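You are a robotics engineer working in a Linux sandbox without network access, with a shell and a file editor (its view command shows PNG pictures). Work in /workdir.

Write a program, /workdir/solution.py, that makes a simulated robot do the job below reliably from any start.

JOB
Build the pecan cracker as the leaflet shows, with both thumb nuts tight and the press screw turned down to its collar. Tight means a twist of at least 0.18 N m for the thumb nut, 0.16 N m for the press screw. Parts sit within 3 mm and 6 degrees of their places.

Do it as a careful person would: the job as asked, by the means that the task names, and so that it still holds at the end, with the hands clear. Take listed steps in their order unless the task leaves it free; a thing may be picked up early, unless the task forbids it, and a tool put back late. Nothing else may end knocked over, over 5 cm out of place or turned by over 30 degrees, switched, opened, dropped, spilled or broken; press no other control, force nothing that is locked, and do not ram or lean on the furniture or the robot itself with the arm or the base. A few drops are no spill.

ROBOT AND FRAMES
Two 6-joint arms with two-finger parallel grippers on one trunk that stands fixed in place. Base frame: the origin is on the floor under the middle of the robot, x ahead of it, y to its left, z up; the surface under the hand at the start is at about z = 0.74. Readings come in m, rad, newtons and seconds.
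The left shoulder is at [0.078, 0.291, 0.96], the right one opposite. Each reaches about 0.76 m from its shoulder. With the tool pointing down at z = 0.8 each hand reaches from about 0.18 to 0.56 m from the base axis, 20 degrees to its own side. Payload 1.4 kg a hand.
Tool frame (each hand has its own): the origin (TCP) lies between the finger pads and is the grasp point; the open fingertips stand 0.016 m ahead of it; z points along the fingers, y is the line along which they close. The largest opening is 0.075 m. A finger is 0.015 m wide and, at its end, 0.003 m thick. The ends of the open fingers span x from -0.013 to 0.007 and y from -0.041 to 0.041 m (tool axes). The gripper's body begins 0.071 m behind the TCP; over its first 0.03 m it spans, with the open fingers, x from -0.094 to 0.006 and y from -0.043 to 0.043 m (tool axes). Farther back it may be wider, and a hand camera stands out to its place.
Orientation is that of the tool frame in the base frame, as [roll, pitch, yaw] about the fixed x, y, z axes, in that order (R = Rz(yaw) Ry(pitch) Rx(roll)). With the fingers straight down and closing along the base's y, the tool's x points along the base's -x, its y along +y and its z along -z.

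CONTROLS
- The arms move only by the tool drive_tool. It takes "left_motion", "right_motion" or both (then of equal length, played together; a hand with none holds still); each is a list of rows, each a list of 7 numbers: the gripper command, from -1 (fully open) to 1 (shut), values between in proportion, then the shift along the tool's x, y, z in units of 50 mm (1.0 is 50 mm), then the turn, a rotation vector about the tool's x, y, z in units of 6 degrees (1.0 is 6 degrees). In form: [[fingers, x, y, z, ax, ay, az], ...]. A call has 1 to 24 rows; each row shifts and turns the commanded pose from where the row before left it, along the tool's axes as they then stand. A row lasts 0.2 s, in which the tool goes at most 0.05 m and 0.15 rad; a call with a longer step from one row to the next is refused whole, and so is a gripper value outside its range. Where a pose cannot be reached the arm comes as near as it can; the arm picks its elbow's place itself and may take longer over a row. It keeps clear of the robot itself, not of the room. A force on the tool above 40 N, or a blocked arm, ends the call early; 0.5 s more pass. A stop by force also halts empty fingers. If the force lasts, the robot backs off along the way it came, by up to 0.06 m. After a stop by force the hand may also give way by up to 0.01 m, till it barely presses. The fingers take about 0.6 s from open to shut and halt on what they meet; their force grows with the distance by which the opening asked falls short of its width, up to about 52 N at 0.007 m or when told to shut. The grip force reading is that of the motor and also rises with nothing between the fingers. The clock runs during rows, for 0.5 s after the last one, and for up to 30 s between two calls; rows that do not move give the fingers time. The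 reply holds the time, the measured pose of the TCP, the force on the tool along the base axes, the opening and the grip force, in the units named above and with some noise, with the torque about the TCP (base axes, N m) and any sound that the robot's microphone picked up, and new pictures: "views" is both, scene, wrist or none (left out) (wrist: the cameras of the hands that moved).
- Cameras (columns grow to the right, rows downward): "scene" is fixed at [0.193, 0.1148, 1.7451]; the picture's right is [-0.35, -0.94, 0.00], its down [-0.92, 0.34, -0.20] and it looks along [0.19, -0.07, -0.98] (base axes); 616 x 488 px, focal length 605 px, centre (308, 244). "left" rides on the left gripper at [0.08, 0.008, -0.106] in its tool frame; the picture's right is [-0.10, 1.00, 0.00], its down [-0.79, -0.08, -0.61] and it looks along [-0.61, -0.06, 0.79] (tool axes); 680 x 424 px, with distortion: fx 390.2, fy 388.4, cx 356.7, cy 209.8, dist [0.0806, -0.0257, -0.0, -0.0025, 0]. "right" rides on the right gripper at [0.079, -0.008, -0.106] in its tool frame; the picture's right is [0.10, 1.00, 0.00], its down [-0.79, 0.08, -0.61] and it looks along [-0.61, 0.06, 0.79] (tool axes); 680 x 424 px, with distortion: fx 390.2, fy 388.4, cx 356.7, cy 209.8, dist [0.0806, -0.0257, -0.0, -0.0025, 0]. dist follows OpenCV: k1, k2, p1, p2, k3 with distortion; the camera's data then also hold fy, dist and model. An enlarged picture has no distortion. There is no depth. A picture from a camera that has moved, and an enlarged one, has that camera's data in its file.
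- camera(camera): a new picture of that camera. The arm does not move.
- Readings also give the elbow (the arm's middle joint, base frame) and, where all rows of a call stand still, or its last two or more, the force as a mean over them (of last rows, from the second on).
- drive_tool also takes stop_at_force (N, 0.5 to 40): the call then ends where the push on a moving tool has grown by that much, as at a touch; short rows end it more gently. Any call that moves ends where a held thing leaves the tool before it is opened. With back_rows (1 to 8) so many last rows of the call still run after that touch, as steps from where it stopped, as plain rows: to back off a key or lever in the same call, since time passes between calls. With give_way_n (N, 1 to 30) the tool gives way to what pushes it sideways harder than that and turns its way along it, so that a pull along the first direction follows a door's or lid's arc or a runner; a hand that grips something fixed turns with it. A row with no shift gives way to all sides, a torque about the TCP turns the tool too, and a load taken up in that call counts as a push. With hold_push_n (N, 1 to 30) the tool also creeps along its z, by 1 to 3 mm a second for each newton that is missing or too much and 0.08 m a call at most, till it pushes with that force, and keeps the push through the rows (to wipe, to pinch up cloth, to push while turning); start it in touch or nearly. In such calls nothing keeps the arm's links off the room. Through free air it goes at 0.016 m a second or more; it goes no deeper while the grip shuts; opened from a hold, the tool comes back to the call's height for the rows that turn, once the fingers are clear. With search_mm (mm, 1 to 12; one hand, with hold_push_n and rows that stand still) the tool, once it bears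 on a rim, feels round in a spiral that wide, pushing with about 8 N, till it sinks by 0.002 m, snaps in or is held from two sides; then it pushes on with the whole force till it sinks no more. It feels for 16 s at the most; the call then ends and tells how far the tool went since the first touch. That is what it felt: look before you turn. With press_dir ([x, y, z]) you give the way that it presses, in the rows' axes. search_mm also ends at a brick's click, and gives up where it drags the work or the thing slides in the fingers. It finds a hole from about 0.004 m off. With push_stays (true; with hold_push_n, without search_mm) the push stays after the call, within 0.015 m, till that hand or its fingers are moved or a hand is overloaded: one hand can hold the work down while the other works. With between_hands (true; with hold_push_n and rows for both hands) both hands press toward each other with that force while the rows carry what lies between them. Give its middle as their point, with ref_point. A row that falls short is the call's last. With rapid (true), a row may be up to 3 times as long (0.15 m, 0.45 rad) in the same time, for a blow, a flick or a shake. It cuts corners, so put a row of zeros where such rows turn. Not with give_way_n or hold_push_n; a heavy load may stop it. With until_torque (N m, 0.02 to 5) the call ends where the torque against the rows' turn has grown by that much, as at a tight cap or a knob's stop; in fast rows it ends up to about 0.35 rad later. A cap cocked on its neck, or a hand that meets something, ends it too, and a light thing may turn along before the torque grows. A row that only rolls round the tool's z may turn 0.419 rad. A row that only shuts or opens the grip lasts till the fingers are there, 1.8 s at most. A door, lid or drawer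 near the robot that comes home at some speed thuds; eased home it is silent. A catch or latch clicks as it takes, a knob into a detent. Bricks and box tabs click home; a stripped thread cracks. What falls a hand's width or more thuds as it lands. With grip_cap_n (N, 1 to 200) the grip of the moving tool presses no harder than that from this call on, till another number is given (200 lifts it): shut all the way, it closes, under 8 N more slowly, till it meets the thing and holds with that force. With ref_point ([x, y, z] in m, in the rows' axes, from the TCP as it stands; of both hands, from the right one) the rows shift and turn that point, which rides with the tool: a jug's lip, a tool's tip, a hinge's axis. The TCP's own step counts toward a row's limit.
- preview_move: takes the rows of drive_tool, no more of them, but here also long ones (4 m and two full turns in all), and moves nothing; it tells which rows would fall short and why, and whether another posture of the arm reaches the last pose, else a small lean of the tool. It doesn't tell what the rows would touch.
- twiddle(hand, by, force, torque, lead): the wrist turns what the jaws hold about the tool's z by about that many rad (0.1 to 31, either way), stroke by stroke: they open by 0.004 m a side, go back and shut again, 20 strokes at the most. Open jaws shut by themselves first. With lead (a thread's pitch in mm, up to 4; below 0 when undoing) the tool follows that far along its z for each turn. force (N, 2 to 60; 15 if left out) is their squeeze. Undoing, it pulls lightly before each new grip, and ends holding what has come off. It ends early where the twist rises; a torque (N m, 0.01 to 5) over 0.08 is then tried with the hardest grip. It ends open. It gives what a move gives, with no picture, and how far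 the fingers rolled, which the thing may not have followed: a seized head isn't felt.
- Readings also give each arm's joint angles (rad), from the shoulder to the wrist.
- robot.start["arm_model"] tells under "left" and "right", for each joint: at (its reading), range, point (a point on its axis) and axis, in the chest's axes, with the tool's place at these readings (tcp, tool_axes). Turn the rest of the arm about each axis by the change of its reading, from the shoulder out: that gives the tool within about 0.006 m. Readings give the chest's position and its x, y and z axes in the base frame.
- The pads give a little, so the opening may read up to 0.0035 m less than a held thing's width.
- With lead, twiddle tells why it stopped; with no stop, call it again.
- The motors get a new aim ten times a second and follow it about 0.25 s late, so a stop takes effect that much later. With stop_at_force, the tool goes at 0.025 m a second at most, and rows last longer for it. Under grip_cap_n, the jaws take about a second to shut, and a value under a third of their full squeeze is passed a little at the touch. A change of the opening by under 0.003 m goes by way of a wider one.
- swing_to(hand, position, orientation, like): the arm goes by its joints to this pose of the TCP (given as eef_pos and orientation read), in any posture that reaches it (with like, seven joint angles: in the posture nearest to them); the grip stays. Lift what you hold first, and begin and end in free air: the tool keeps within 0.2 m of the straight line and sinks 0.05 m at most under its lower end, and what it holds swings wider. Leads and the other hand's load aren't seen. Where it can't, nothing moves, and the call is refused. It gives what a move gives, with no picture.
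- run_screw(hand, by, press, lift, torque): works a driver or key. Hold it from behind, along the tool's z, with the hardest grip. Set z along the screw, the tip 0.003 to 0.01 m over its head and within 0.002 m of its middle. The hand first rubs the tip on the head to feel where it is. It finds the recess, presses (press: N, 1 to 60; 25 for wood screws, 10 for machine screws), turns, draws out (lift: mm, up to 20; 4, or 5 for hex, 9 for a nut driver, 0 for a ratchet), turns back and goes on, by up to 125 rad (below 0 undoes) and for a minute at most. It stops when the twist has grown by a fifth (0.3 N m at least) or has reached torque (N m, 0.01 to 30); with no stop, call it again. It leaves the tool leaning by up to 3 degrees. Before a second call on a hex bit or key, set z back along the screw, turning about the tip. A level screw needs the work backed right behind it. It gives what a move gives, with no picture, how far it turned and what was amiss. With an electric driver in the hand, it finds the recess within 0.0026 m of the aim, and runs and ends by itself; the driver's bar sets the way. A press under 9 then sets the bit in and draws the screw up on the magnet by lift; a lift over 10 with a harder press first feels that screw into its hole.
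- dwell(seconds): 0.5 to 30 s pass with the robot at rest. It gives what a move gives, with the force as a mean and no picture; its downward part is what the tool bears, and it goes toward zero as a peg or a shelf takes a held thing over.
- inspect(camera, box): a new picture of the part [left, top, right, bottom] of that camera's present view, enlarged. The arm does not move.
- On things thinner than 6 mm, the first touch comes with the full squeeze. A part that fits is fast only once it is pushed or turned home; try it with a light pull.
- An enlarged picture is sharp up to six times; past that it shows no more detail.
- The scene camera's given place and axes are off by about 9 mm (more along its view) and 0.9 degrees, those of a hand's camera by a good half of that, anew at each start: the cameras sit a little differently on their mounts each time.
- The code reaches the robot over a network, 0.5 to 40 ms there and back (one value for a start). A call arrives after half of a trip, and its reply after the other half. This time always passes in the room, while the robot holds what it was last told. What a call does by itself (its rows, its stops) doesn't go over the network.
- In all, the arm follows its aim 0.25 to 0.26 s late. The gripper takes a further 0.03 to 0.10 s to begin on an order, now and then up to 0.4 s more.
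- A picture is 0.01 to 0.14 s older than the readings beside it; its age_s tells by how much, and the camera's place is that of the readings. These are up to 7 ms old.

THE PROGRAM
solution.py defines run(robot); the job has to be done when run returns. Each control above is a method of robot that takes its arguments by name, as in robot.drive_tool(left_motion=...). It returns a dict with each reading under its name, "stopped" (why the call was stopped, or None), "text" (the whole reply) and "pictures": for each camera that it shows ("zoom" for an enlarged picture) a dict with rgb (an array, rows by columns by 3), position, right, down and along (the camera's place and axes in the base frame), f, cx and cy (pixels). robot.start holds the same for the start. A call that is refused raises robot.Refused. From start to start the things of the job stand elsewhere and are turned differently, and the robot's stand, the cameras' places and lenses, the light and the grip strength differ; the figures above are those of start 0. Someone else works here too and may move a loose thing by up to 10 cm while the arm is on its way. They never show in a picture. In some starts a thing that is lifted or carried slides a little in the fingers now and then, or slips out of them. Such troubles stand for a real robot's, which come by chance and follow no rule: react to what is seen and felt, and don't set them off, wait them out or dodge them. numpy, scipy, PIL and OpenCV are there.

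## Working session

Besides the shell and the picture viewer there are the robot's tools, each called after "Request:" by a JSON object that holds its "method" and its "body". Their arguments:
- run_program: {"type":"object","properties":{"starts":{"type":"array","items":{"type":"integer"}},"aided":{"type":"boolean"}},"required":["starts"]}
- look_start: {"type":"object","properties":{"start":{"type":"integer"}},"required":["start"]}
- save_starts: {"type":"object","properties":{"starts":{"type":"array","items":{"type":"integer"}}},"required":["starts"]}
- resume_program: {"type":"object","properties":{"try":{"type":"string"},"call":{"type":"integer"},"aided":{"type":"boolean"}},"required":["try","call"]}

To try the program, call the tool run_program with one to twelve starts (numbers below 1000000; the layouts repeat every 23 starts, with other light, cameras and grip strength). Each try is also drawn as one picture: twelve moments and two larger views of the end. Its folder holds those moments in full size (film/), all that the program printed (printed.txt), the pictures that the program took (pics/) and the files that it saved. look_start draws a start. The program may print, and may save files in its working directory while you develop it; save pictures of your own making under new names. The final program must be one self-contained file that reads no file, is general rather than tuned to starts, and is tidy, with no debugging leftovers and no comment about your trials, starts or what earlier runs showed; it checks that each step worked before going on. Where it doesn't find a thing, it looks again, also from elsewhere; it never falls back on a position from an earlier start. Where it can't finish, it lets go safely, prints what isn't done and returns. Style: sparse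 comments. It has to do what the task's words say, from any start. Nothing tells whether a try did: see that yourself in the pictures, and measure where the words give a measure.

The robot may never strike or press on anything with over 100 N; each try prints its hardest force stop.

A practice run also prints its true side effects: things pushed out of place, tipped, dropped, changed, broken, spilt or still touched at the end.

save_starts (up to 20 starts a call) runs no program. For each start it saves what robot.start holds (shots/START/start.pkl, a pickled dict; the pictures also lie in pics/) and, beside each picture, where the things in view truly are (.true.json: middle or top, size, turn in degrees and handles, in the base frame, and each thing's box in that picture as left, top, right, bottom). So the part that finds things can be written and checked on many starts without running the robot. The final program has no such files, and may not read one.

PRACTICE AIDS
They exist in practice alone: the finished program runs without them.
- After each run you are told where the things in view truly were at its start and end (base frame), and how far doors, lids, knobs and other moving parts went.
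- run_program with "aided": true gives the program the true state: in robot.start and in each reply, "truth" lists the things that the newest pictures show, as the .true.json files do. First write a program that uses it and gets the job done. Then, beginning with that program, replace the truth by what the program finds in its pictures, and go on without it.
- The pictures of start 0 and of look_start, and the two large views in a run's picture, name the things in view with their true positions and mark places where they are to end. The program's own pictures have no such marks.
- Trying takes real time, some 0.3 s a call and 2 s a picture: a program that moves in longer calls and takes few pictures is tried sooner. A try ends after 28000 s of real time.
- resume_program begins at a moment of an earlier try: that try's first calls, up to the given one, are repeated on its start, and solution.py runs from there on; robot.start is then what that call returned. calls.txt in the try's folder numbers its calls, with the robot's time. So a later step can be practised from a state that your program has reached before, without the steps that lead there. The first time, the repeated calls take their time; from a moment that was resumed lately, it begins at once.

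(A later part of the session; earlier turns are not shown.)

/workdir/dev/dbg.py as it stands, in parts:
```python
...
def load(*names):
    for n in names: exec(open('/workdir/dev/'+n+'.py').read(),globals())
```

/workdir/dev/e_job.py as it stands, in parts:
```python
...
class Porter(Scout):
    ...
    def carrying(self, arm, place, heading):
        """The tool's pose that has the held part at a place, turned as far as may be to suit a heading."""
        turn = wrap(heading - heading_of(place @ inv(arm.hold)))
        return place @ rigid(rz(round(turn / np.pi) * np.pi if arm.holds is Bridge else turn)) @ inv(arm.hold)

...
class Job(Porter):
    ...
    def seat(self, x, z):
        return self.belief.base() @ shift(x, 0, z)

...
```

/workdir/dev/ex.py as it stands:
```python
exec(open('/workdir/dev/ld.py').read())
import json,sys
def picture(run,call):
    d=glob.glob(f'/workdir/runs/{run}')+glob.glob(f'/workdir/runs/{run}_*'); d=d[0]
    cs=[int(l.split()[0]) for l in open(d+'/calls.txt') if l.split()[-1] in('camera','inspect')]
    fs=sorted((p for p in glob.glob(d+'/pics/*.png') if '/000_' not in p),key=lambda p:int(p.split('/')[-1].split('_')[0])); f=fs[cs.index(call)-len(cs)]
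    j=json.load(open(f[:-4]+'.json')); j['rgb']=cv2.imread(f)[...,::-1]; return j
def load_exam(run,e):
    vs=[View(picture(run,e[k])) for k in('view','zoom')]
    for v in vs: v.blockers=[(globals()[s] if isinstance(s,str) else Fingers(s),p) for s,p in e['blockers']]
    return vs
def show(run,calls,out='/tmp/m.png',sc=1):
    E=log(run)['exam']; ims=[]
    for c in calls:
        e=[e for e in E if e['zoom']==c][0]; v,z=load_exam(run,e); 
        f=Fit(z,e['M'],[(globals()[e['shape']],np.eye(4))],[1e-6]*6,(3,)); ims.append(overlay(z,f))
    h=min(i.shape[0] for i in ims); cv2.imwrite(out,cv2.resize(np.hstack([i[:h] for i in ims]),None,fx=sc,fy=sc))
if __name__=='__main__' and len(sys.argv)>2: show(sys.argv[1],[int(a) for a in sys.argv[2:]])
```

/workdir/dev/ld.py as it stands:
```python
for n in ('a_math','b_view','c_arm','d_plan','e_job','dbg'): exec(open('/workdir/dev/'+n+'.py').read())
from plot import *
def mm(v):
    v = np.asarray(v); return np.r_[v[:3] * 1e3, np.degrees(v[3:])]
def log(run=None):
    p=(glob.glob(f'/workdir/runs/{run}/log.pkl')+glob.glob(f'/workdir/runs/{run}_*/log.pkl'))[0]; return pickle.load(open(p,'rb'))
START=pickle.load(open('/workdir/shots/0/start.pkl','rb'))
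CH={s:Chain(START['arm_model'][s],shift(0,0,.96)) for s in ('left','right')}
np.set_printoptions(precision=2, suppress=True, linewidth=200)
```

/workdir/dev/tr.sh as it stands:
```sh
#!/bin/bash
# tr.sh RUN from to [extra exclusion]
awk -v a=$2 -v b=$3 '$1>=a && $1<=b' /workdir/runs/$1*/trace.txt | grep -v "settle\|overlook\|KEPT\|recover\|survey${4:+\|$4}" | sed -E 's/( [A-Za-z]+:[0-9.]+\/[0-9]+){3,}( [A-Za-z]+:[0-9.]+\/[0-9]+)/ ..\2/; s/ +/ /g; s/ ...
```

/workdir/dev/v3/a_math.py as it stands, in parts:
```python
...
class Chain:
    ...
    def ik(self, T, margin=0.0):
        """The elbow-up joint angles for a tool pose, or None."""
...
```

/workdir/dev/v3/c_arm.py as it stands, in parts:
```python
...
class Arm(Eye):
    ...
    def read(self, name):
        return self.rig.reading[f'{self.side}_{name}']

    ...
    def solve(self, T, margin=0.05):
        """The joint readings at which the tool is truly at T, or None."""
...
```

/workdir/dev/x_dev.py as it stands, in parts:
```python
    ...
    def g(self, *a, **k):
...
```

```bash
cd /workdir/dev; ./tr.sh 030_start10 60 240 'trace\|exam left Screw\|exam left Cup' | cut -c1-170 | head -95; for s in 1 5 6; do echo "== $s"; grep -B7 -A2 TROUBLE ../runs/030_start$s/trace.txt | grep -v "settle\|overlook\|recover" | cut -c1-200; grep "pull\|END" ../runs/030_start$s/trace.txt | cut -c1-150; done
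```

```text
 63 exam right Cup:0.93/120 Cup:1.00/120 OK [330.73 147.38 740.03] d [-2.46 -1.1 -0.05 0.12 0.17 -0. ] | anvil cup err [-2.23 5.35 0.03] tilt 0 yaw 0.0
 66 exam right Cup:0.95/120 Cup:0.98/120 OK [330.62 147.96 740.29] d [-0.15 0.61 0.26 0.18 0.19 0. ] | anvil cup err [-2.33 5.92 0.29] tilt 0 yaw 0.0
 68 shut 200 0.0268 53.3
 69 insert Grip(6.1 right p21 take59 put67 sw0) 0
 73 sight right 0.90/306 True s5.7 [-1.24 0.38 -1.03 0.04 0.22 -0. ] | cracker base err [ 0.43 1.06 -0.35] tilt 0 yaw 0.4
 75 exam right Cup:0.93/94 Cup:1.00/94 OK [488.87 -23.11 884.37] d [ 0.04 0.93 -0.04 -0.06 0.53 -0.01] | anvil cup err [ 1.13 3.23 -1.64] tilt 2 yaw -0.0
 78 sight right 0.52/256 False s5.7 [-1.62 -0.89 -1.51 0.21 0.19 0. ] | cracker base err [ 0.43 1.06 -0.35] tilt 0 yaw 0.4
 78 TROUBLE the base is not where it was
 80 mount Cup 0
 80 insert Grip(6.1 right p21 take59 put67 sw0) 0
 82 sight right 0.89/303 True s1.9 [-0.88 -0.38 -0.68 -0. 0.06 0.07] | cracker base err [ 0.22 0.74 -0.18] tilt 0 yaw 0.3
 84 exam right Cup:0.94/94 Cup:0.97/94 OK [486.26 -23.07 884.98] d [-0.03 0.06 -0.02 0.26 0.29 -0.01] | anvil cup err [ 0.64 3.23 -2.03] tilt 2 yaw 0.0
 87 sight right 0.52/242 False s1.9 [-1.73 -0.62 -0.73 0.33 0.31 -0.05] | cracker base err [ 0.22 0.74 -0.18] tilt 0 yaw 0.3
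 87 TROUBLE the base is not where it was
 89 mount Cup 0
 89 insert Grip(6.1 right p21 take59 put67 sw0) 0
 91 sight right 0.91/306 True s2.4 [-0.94 -0.2 -0.74 0.01 0.12 0.04] | cracker base err [ 0.13 0.54 -0.09] tilt 0 yaw 0.3
 93 exam right Cup:0.94/94 Cup:0.98/94 OK [489.45 -21.93 885.05] d [ 0.01 0.01 -0.01 0.03 0.03 -0. ] | anvil cup err [ 0.71 2.28 -0.96] tilt 1 yaw 0.0
 96 sight right 0.82/236 True s9.8 [-1.38 1.17 -0.35 0.24 0.14 0.02] | cracker base err [ 0.58 0.72 -0.4 ] tilt 0 yaw 0.4
 99 exam right Cup:0.81/95 Cup:1.00/94 OK [507.83 28.42 769.21] d [-0.1 -0.65 0.39 0.01 -0.54 0.01] | anvil cup err [-0.14 2.57 -2.79] tilt 1 yaw -0.0
 100 sight right 0.81/200 True s7.2 [-0.69 0.13 -0.64 0.19 0.09 -0.02] | cracker base err [ 0.53 0.53 -0.36] tilt 0 yaw 0.4
 102 sight right 0.84/227 True s8.2 [-1.08 -0.01 -0.46 0.1 0.17 -0.08] | cracker base err [ 0.7 0.43 -0.36] tilt 0 yaw 0.5
 103 sink [-0.04 -1.02 21.96 -0.05 0.36] h67  F [-0.6, 0.5, 1.0] T [-0.07, 0.03, 0.0] w 26.8/52.8
 104 let_go right Cup
 107 check_seat right Cup[ 0. 0. 18.]
 110 sight right 0.90/240 True s1.4 [ 0.43 0.51 -0.07 0. -0.05 0.07] 
 111 exam right Cup:0.69/120 Cup:0.76/120 OK [510.87 33.66 755.54] d [ 0.2 0.4 -1.52 -0.44 0.5 0. ] | anvil cup err [ 0.99 1.76 -2.46] tilt 0 yaw -0.0
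 111 inspect model [ 0. 0. 18.] seen [ 0.02 0.45 16.48 -0.61 0.28 0. ]
 111 mount Bridge 0
 111 fetch Bridge T[511. 33. 830.]
 111 confirm left Bridge[459.58 231.93 740.15] -0.169
 116 exam left Bridge:0.96/221 Bridge:0.95/221 OK [459.94 233.11 738.16] d [ 0.37 1.18 -1.98 0.07 0.03 0.65] | cracker bridge err [-0.05 2.1 -1.84] tilt 0 yaw 0.3
 118 plan Grip(2.0 left p21 take-10 put-84 sw0)
 118 pick Bridge[459.95 233.1 738.16] Grip(2.0 left p21 take-10 put-84 sw0)
 123 exam left Bridge:0.93/207 Bridge:0.93/207 OK [458.08 232.29 738.18] d [-1.87 -0.81 0.01 0.17 0.17 0.16] | cracker bridge err [-1.89 1.26 -1.82] tilt 0 yaw 0.5
 126 exam left Bridge:0.89/196 Bridge:0.92/197 OK [458.42 231.87 738.66] d [ 0.31 -0.39 0.49 0.17 0.16 -0.02] | cracker bridge err [-1.55 0.83 -1.34] tilt 0 yaw 0.5
 128 shut 200 0.0281 53.5
 129 insert Grip(2.0 left p21 take-10 put-84 sw0) 0
 132 sight left 0.92/86 True s2.9 [-1.37 -0.4 -0. -0.06 0.34 -0.05] | cracker base err [ 0.66 0.23 -0.32] tilt 0 yaw 0.5
 134 exam left Bridge:0.92/198 Bridge:0.93/197 OK [507.62 106.95 880.68] d [-0.37 -0.23 0.03 0.43 -0.26 0.05] | cracker bridge err [ 0.79 0.55 -1.33] tilt 2 yaw -0.2
 137 sight left 0.95/114 True s5.7 [-1.05 -1.33 0.17 -0.14 0.06 0.13] | cracker base err [ 0.74 0.4 -0.35] tilt 0 yaw 0.4
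 140 exam left Bridge:0.93/196 Bridge:0.95/196 OK [506.3 36.38 856.85] d [ 0.3 -1.5 0.33 -4.32 -0.79 0.47] | cracker bridge err [ 0.46 0.03 -1.17] tilt 3 yaw -0.3
 141 sight left 0.94/130 True s2.3 [ 0.39 -0.52 0.36 -0.18 -0.12 0.09] | cracker base err [ 0.77 0.33 -0.38] tilt 0 yaw 0.4
 146 sight left 0.90/132 True s11.9 [ 1.57 -1.75 0.89 -0.22 -0.15 -0.08] | cracker base err [0.84 0.35 0.07] tilt 0 yaw 0.4
 148 sight left 0.91/130 True s4.3 [-0.61 -0.07 -0.65 -0.02 0.14 0.11] | cracker base err [0.88 0.37 0.08] tilt 0 yaw 0.4
 149 sink [ -1.15 0.29 100.35 0.31 0.42] h-85 lag None F [-6.0, 2.6, -3.3] T [-0.05, -0.13, -0.02] w 28.1/53.0
 149 TROUBLE the way is out of reach of the left arm
 151 mount Bridge 0
 151 insert Grip(2.0 left p21 take-10 put-84 sw0) 0
 153 sight left 0.94/94 True s1.4 [ 0.07 0.46 0.84 -0.03 0.04 -0.07] | cracker base err [0.87 0.34 0.09] tilt 0 yaw 0.4
 155 exam left Bridge:0.93/195 Bridge:0.92/195 OK [506.58 105.9 880.29] d [ 0.02 -0.59 0.47 -1.65 -0.07 0.24] | cracker bridge err [ 0.61 0.66 -0.73] tilt 4 yaw -0.1
 156 TROUBLE the way is out of reach of the left arm
 157 mount Bridge 0
 157 insert Grip(2.0 left p21 take-10 put-84 sw0) 0
 159 sight left 0.90/100 True s1.5 [-0.06 0.81 0.64 -0.04 0.08 -0.08] | cracker base err [0.85 0.35 0.12] tilt 0 yaw 0.4
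 161 exam left Bridge:0.92/195 Bridge:0.93/195 OK [507.52 104.49 880.52] d [-0.02 -0.05 -0.02 -0.06 0.05 -0. ] | cracker bridge err [ 0.51 0.33 -0.51] tilt 4 yaw -0.4
 162 TROUBLE the way is out of reach of the left arm
 164 set_aside left
 164 place T[340. 180. 740.] tilt 0
 168 exam left Bridge:0.88/195 Bridge:0.86/195 OK [336.39 180.82 758.44] d [ 0.02 0.1 -0.1 0.2 0.05 0.02] | cracker bridge err [ 1.5 -0.24 0.44] tilt 0 yaw 0.3
 171 sink [-216.6 61.83 0.99 -0.19 0.08] h-25  F [-2.7, -0.2, 6.1] T [0.13, 0.03, -0.01] w 28.1/53.1
 171 let_go left Bridge
 174 mount Bridge 0
 174 fetch Bridge T[511. 33. 830.]
 174 confirm left Bridge[339.72 179.81 740.62] -0.406
 178 exam left .. Bridge:0.95/217 OK [338.06 180.87 740.26] ax [0. 0. 1.] 72 | cracker bridge err [ 0.07 -0.13 0.26] tilt 0 yaw 0.1
 179 exam left .. Bridge:0.81/48 OK [498.79 68.48 781.92] ax [-0. 0. -1.] 160 | anvil cup err [-11.21 36.48 -1.08] tilt 0 yaw -55.1
 179 confirm left Bridge[498.79 68.48 781.92] -0.486
 182 exam left .. Bridge:0.63/215 OK [518.51 62.3 752.62] ax [ 0.42 0.91 -0.01] 248 | anvil cup err [ 13.51 41.21 -18.48] tilt 0 yaw -54.6
 182 TROUBLE the bridge is out of reach
 184 mount Bridge 0
 184 fetch Bridge T[511. 33. 830.]
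 184 confirm left Bridge[518.51 62.3 752.62] -0.478
 187 exam left .. Bridge:0.59/176 OK [493.86 71.01 768.64] ax [ 0.42 0.91 -0.07] 248 | anvil cup err [-11.12 49.87 -3.24] tilt 0 yaw -54.8
 188 exam left Nut:0.64/129 Bridge:0.57/54 Nut:0.31/175 NO [771.11 252.68 737.52] ax [0. 0. 1.] 73 | cracker leaflet err [ 2.12 49.68 -126.98] tilt 0 yaw 3.6
 189 plan Grip(18.5 left p8 take-28 put-28 sw0)
 189 pick Bridge[493.86 71.01 768.64] Grip(18.5 left p8 take-28 put-28 sw0)
 194 exam left Bridge:0.47/179 Bridge:0.51/177 NO [508.34 65.09 766.5 ] d [14.48 -5.92 -2.14 1.95 -0.72 0.09] | anvil cup err [ 3.35 43.99 -4.94] tilt 0 yaw -54.7
 194 TROUBLE the bridge is not where it was
 197 mount Bridge 0
 197 fetch Bridge T[511. 33. 830.]
 201 exam scene .. Bridge:0.91/230 OK [334.92 181.46 745.13] ax [-0. -0. 1.] 72 | cracker bridge err [-3.09 0.43 5.13] tilt 0 yaw 0.4
 202 exam scene .. Bridge:0.60/91 OK [531.37 66.19 753.04] ax [-0.41 -0.9 0.15] 249 | anvil cup err [ 16.47 23.39 -16.15] tilt 0 yaw -54.4
 203 exam scene Screw:0.58/144 Screw:0.37/144 NO [ 708.49 -184.45 739.26] d [-11.7 13.3 -0.37 0.03 0.03 63.25] | press screw err [158.52 -89.45 -0.24] tilt 0 yaw -17.8
 203 confirm left Bridge[531.37 66.19 753.04] -0.461
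 207 exam left .. Bridge:0.68/108 OK [529.6 58.72 763.05] ax [ 0. 0. -1.] 248 | anvil cup err [ 19.61 26.73 -19.95] tilt 0 yaw -54.6
 207 TROUBLE the bridge is out of reach
 209 mount Bridge 0
 209 fetch Bridge T[511. 33. 830.]
 209 confirm left Bridge[529.6 58.72 763.05] -0.475
 212 exam left .. Bridge:0.72/125 OK [526.87 55.58 739.14] ax [0. 0. 1.] 248 | anvil cup err [ 16.88 23.6 -19.86] tilt 0 yaw -54.9
 215 plan Grip(17.3 left p-8 take82 put83 sw0)
 215 pick Bridge[526.88 55.6 739.14] Grip(17.3 left p-8 take82 put83 sw0)
 219 exam left Bridge:0.51/99 Bridge:0.53/93 NO [532.89 54.39 738.96] d [ 6. -1.21 -0.18 -0. -0. -0.02] | anvil cup err [ 22.89 22.39 -20.04] tilt 0 yaw -54.9
 219 TROUBLE the bridge is not where it was
== 1
  74   confirm right Cup[255.82  47.84 737.54] 1.582
  77    exam right Cup:0.78/120 Nut:0.49/208 Cup:0.98/120 OK [257.18  47.7  740.34] d [ 1.36 -0.14  2.8   0.01 -0.02  0.  ] | anvil cup err [-6.82  5.7   0.34] tilt 0 yaw 0.0
  77    survey right .
  79   plan Grip(6.1 right p14 take90 put13 sw0)
  79   pick Cup[257.18  47.7  740.34] Grip(6.1 right p14 take90 put13 sw0)
  83    exam right Cup nothing 0.01 [257.18  47.7  740.34]
  83    TROUBLE the anvil cup is not where it was
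 270   pull False [0.1, 0.06, 0.08, 0.07, 0.1]
 365   pull True [0.29, 0.33, 0.57]
 533   pull True [0.26, 0.44]
 674   pull False [0.07, 0.09, 0.07, 0.12, 0.15]
 697   pull False [0.06, 0.09, 0.13, 0.06, 0.12]
 729   pull False [0.06, 0.11, 0.09, 0.11, 0.11]
 750   pull False [0.12, 0.13, 0.15, 0.13, 0.13]
 763   pull True [0.36, 0.51]
 770 END 1439.4 cpu 163.50160482
== 5
 165    exam right Nut:0.93/207 Nut:0.96/207 OK [504.08 -65.28 738.9 ] d [ 7.3  -6.11 -1.21 -0.03  0.03 13.93] | thumb nut err [ 5.08 -6.28 -0.6 ] tilt 0 yaw 0.7
 165    survey right .
 166     exam right Screw:0.33/180 Screw:0.14/180 NO [ 491.6  -484.04  738.64] d [-17.14  19.97  -1.21  -0.    -0.02  -3.4 ] | press screw err [  33.59 -145.03   -0.86] tilt 0 yaw -20.4
 168   plan Grip(4.7 right p14 take78 put114 sw180)
 168   pick Nut[504.08 -65.27 738.9 ] Grip(4.7 right p14 take78 put114 sw180)
 173    exam right Nut nothing 0.05 [504.08 -65.27 738.9 ]
 173    TROUBLE the thumb nut is not where it was
 327   pull True [0.27, 0.47]
 484   pull False [0.07, 0.11, 0.13, 0.07, 0.1]
 500   pull True [0.25, 0.4]
 628   pull False [0.09, 0.1, 0.09, 0.14, 0.13]
 683   pull True [0.31, 0.37, 0.37, 0.32, 0.33, 0.35, 0.39, 0.38, 0.56]
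 690 END 1310.3 cpu 151.832792841
== 6
 332    exam right Nut:0.92/207 Nut:0.88/207 OK [593.16 -62.7  738.75] d [-10.87   9.24   2.89  -0.02  -0.05  -4.73] | thumb nut err [-5.84 -3.7  -0.75] tilt 0 yaw 1.8
 332    survey right .
 336   plan Grip(11.7 left p41 take-14 put51 sw150)
 336   pick Nut[593.16 -62.7  738.75] Grip(11.7 left p41 take-14 put51 sw150)
 341    exam left Nut:0.88/243 Nut:0.88/241 OK [594.84 -61.01 739.69] d [ 1.68  1.69  0.94 -0.07 -0.11 -0.02] | thumb nut err [-4.18 -2.    0.19] tilt 0 yaw 1.8
 345    exam left Nut:0.72/283 Nut:0.19/284 NO [601.31 -61.45 735.23] d [ 6.49 -0.45 -4.46 -0.03 -0.02 11.74] | thumb nut err [ 2.31 -2.44 -4.27] tilt 0 yaw -1.4
 345    TROUBLE the thumb nut is not where it was
--
 403   sight left 0.58/12 None s2.6 [-0.19 -0.14 -0.    0.01 -0.01 -0.  ] | cracker base err [-3.42 -0.54  0.9 ] tilt 0 yaw -1.1
 404   sink [ 60.13   0.72 114.79  -0.38   0.21] h50 lag [-0.08  1.81 -0.36  0.04  0.08  0.13] F [-4.8, 3.2, 2.0] T [-0.04, 0.05, 0.06] w 26.2/58.1
 405   trace 1 True [ 60.02   0.82 114.07   0.18   0.12] h50 lag [-0.08  2.41 -0.87  0.76  0.11  0.91] F [-7.2, 4.9, 2.3] T [-0.07, 0.01, -0.07] w 26.2/57.9
 405   start_thread left T[522. 132. 874.] . 2.618
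 406    trace 19 True [ 67.11  -6.83 129.06] h-101 lag [-0.52  1.89  0.22  2.39  1.58 -1.16] F [-9.8, -2.6, 1.4] T [0.04, 0.01, 0.08] w 26.2/58.2
 407   TROUBLE the thread of the thumb nut has not taken
--
 426   sight left 0.58/12 None s1.4 [-0.34 -0.14  0.    0.02 -0.01 -0.  ] | cracker base err [-3.32 -0.57  0.86] tilt 0 yaw -1.1
 427   sink [ 59.77   0.5  115.12   0.16   0.  ] h50 lag [ 0.02  1.88 -0.32 -0.01  0.12 -0.01] F [-2.9, 2.4, 3.0] T [-0.04, 0.11, -0.03] w 25.9/58.5
 428   trace 1 True [ 59.7    0.34 114.78   0.12   0.02] h50 lag [-0.18  1.64  1.45 -1.08 -1.06  0.41] F [2.0, -3.0, 5.9] T [-0.02, 0.12, 0.0] w 25.9/57.3
 428   start_thread left T[521. 134. 877.] . 2.618
 429    trace 19 True [ 75.23 -11.91 127.25] h-102 lag [-0.27  2.36 -1.23  5.21 -0.09 -1.13] F [-8.4, -2.5, 0.7] T [0.09, -0.05, 0.1] w 25.9/57.9
 430   TROUBLE the thread of the thumb nut has not taken
 432  set_aside left
 268   pull False [0.09, 0.1, 0.08, 0.07, 0.08]
 321   pull True [0.12, 0.32, 0.4]
 634   pull True [0.29, 0.47]
 829   pull True [0.27, 0.56]
 837 END 1683.3 cpu 252.7034775
```

```bash
cd /workdir/dev; ls ../runs/030_start8/state* ../runs/030_start10/state* ../runs/030_start6/state* | xargs -n1 basename | tr '\n' ' '; cat > st.py <<'E'
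exec(open('/workdir/dev/ex.py').read().split("if __name__")[0])
class FakeRobot:
    class Refused(Exception): pass
    def preview_move(self,**k): return dict(text='every row is in reach')
def state(run,call):
    class U(pickle.Unpickler):
        def persistent_load(self,i): return FakeRobot() if i=='robot' else None if i=='none' else globals()[i]
        def find_class(self,m,n): return globals()[n] if n in globals() and not m.startswith('numpy') and m!='builtins' else super().find_class(m,n)
    j=U(open(glob.glob(f'/workdir/runs/{run}*/state_{call}.pkl')[0],'rb')).load(); j.make_way=lambda a:None
    return j
def sh(g): return 'NONE' if g is None else f'{g.cost:4.1f} {g.arm.side[0]} p{np.degrees(g.pitch):.0f} {np.degrees(g.take):.0f}>{np.degrees(g.put):.0f}/{np.degrees(g.sweep):.0f}'
E
python3 - <<'E'
exec(open('/workdir/dev/st.py').read())
for run,c,c2 in (('030_start8',123,128),('030_start10',129,148),('030_start10',151,155)):
    j=state(run,c); arm=j.grip.arm; L=log(run)['log']; arm.hold=L[c2]['arms'][arm.side]['hold']
    print(run, sh(j.grip)); print(np.degrees(arm.chain.limits).T)
    for z in (.0905,.1165,.1365,.15,.17):
        T=j.carrying(arm,j.seat(0,z),j.grip.put); q=arm.chain.ik(T,-1)
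        print(z,T[:3,3]*1e3, None if q is None else np.degrees(q), arm.solve(T,.01) is not None)
E
```

```text
state_111.pkl state_129.pkl state_151.pkl state_157.pkl state_174.pkl state_184.pkl state_197.pkl state_209.pkl state_221.pkl state_232.pkl state_53.pkl state_69.pkl state_80.pkl state_89.pkl state_105.pkl state_124.pkl state_151.pkl state_171.pkl state_195.pkl state_326.pkl state_348.pkl state_381.pkl state_409.pkl state_445.pkl state_465.pkl state_489.pkl state_54.pkl state_639.pkl state_660.pkl state_689.pkl state_76.pkl state_105.pkl state_123.pkl state_130.pkl state_136.pkl state_152.pkl state_171.pkl state_181.pkl state_187.pkl state_197.pkl state_202.pkl state_213.pkl state_56.pkl state_75.pkl 030_start8  1.9 l p14 72>18/0
[[-148.  -88.    2.  -88.    2. -118.]
 [ 173.  118.  175.   88.  178.  118.]]
0.0905 [495.34  43.33 868.29] [ 30.27  58.19  42.36  70.71 100.78  50.16] True
0.1165 [495.34  43.33 894.29] [ 30.27  59.86  33.23  78.17 100.78  50.16] True
0.1365 [495.34  43.33 914.29] None False
0.15 [495.34  43.33 927.79] None False
0.17 [495.34  43.33 947.79] None False
030_start10  2.0 l p21 -10>-84/0
[[-148.  -88.    2.  -88.    2. -118.]
 [ 173.  118.  175.   88.  178.  118.]]
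0.0905 [510.81  35.74 865.18] [ 29.67  65.5   29.    76.28  75.67 -54.2 ] True
0.1165 [510.81  35.74 891.18] None False
0.1365 [510.81  35.74 911.18] None False
0.15 [510.81  35.74 924.68] None False
0.17 [510.81  35.74 944.68] None False
030_start10  2.0 l p21 -10>-84/0
[[-148.  -88.    2.  -88.    2. -118.]
 [ 173.  118.  175.   88.  178.  118.]]
0.0905 [511.06  35.44 865.32] None False
0.1165 [511.06  35.44 891.32] None False
0.1365 [511.06  35.44 911.32] None False
0.15 [511.06  35.44 924.82] None False
0.17 [511.06  35.44 944.82] None False
```

```bash
cd /workdir/dev; python3 - <<'E'
exec(open('/workdir/dev/st.py').read())
ims=[]
for run,c in (('030_start8',179),('030_start10',78),('030_start8',211),('030_start8',206)):
    im=picture(run,c)['rgb'][...,::-1]; ims.append(cv2.resize(im,(680,424)))
cv2.imwrite('/tmp/m.png',np.vstack([np.hstack(ims[:2]),np.hstack(ims[2:])]))
L=log('030_start8')['log']
for i in range(175,181):
    e=L[i-1]; a=e['arms']['left']; print(i,e['name'],a['pose'][:3,3]*1e3,np.degrees(a['q']),e['r']['left_gripper_width'],[l for l in e['r']['text'].split('\n') if 'reach' in l or 'leant' in l])
L=log('030_start6')['log']
for i in (405,406,407,428,429):
    e=L[i-1]; a=e['arms']['left']; print(i,e['name'],len(e['kw'].get('left_motion',[])),a['pose'][:3,3]*1e3,np.degrees(a['q']),[l for l in e['r']['text'].split('\n') if 'reach' in l or 'leant' in l or 'allow' in l])
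E
```

```text
175 camera [452.01  26.92 918.83] [32.71 53.61 39.04 80.67 96.75 57.16] 0.0276 []
176 inspect [452.01  26.92 918.83] [32.71 53.61 39.04 80.67 96.75 57.16] 0.0276 []
177 drive_tool [496.59  42.15 913.48] [29.43 55.32 37.2  74.27 99.8  52.7 ] 0.0276 []
178 drive_tool [497.71  40.75 905.56] [29.78 62.78 24.51 81.99 99.77 52.84] 0.0276 []
179 camera [497.71  40.75 905.56] [29.78 62.78 24.51 81.99 99.77 52.84] 0.0276 []
180 swing_to [494.19  42.65 893.96] [29.72 64.14 24.52 82.6  99.72 52.83] 0.0276 []
405 drive_tool 3 [521.34 132.28 874.15] [ 29.13  47.22  67.22  57.18 133.61  78.99] ["left joints allow a turn about the tool's z of: [3.491, -0.524]"]
406 drive_tool 22 [536.82 137.23 869.46] [  7.05  57.05  50.11  72.07  40.21 -89.36] ["left joints allow a turn about the tool's z of: [0.349, -0.698]"]
407 drive_tool 6 [530.37 140.38 883.46] [  6.91  56.06  48.38  76.19  40.78 -90.16] ["left joints allow a turn about the tool's z of: [0.349, -0.524]"]
428 drive_tool 3 [521.03 134.44 878.47] [ 29.73  46.71  68.25  56.7  136.43  79.41] ["left joints allow a turn about the tool's z of: [3.491, -0.524]"]
429 drive_tool 22 [545.69 141.08 867.6 ] [  6.23  57.61  49.81  70.48  39.37 -90.12] ["left joints allow a turn about the tool's z of: [0.349, -0.524]"]
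```

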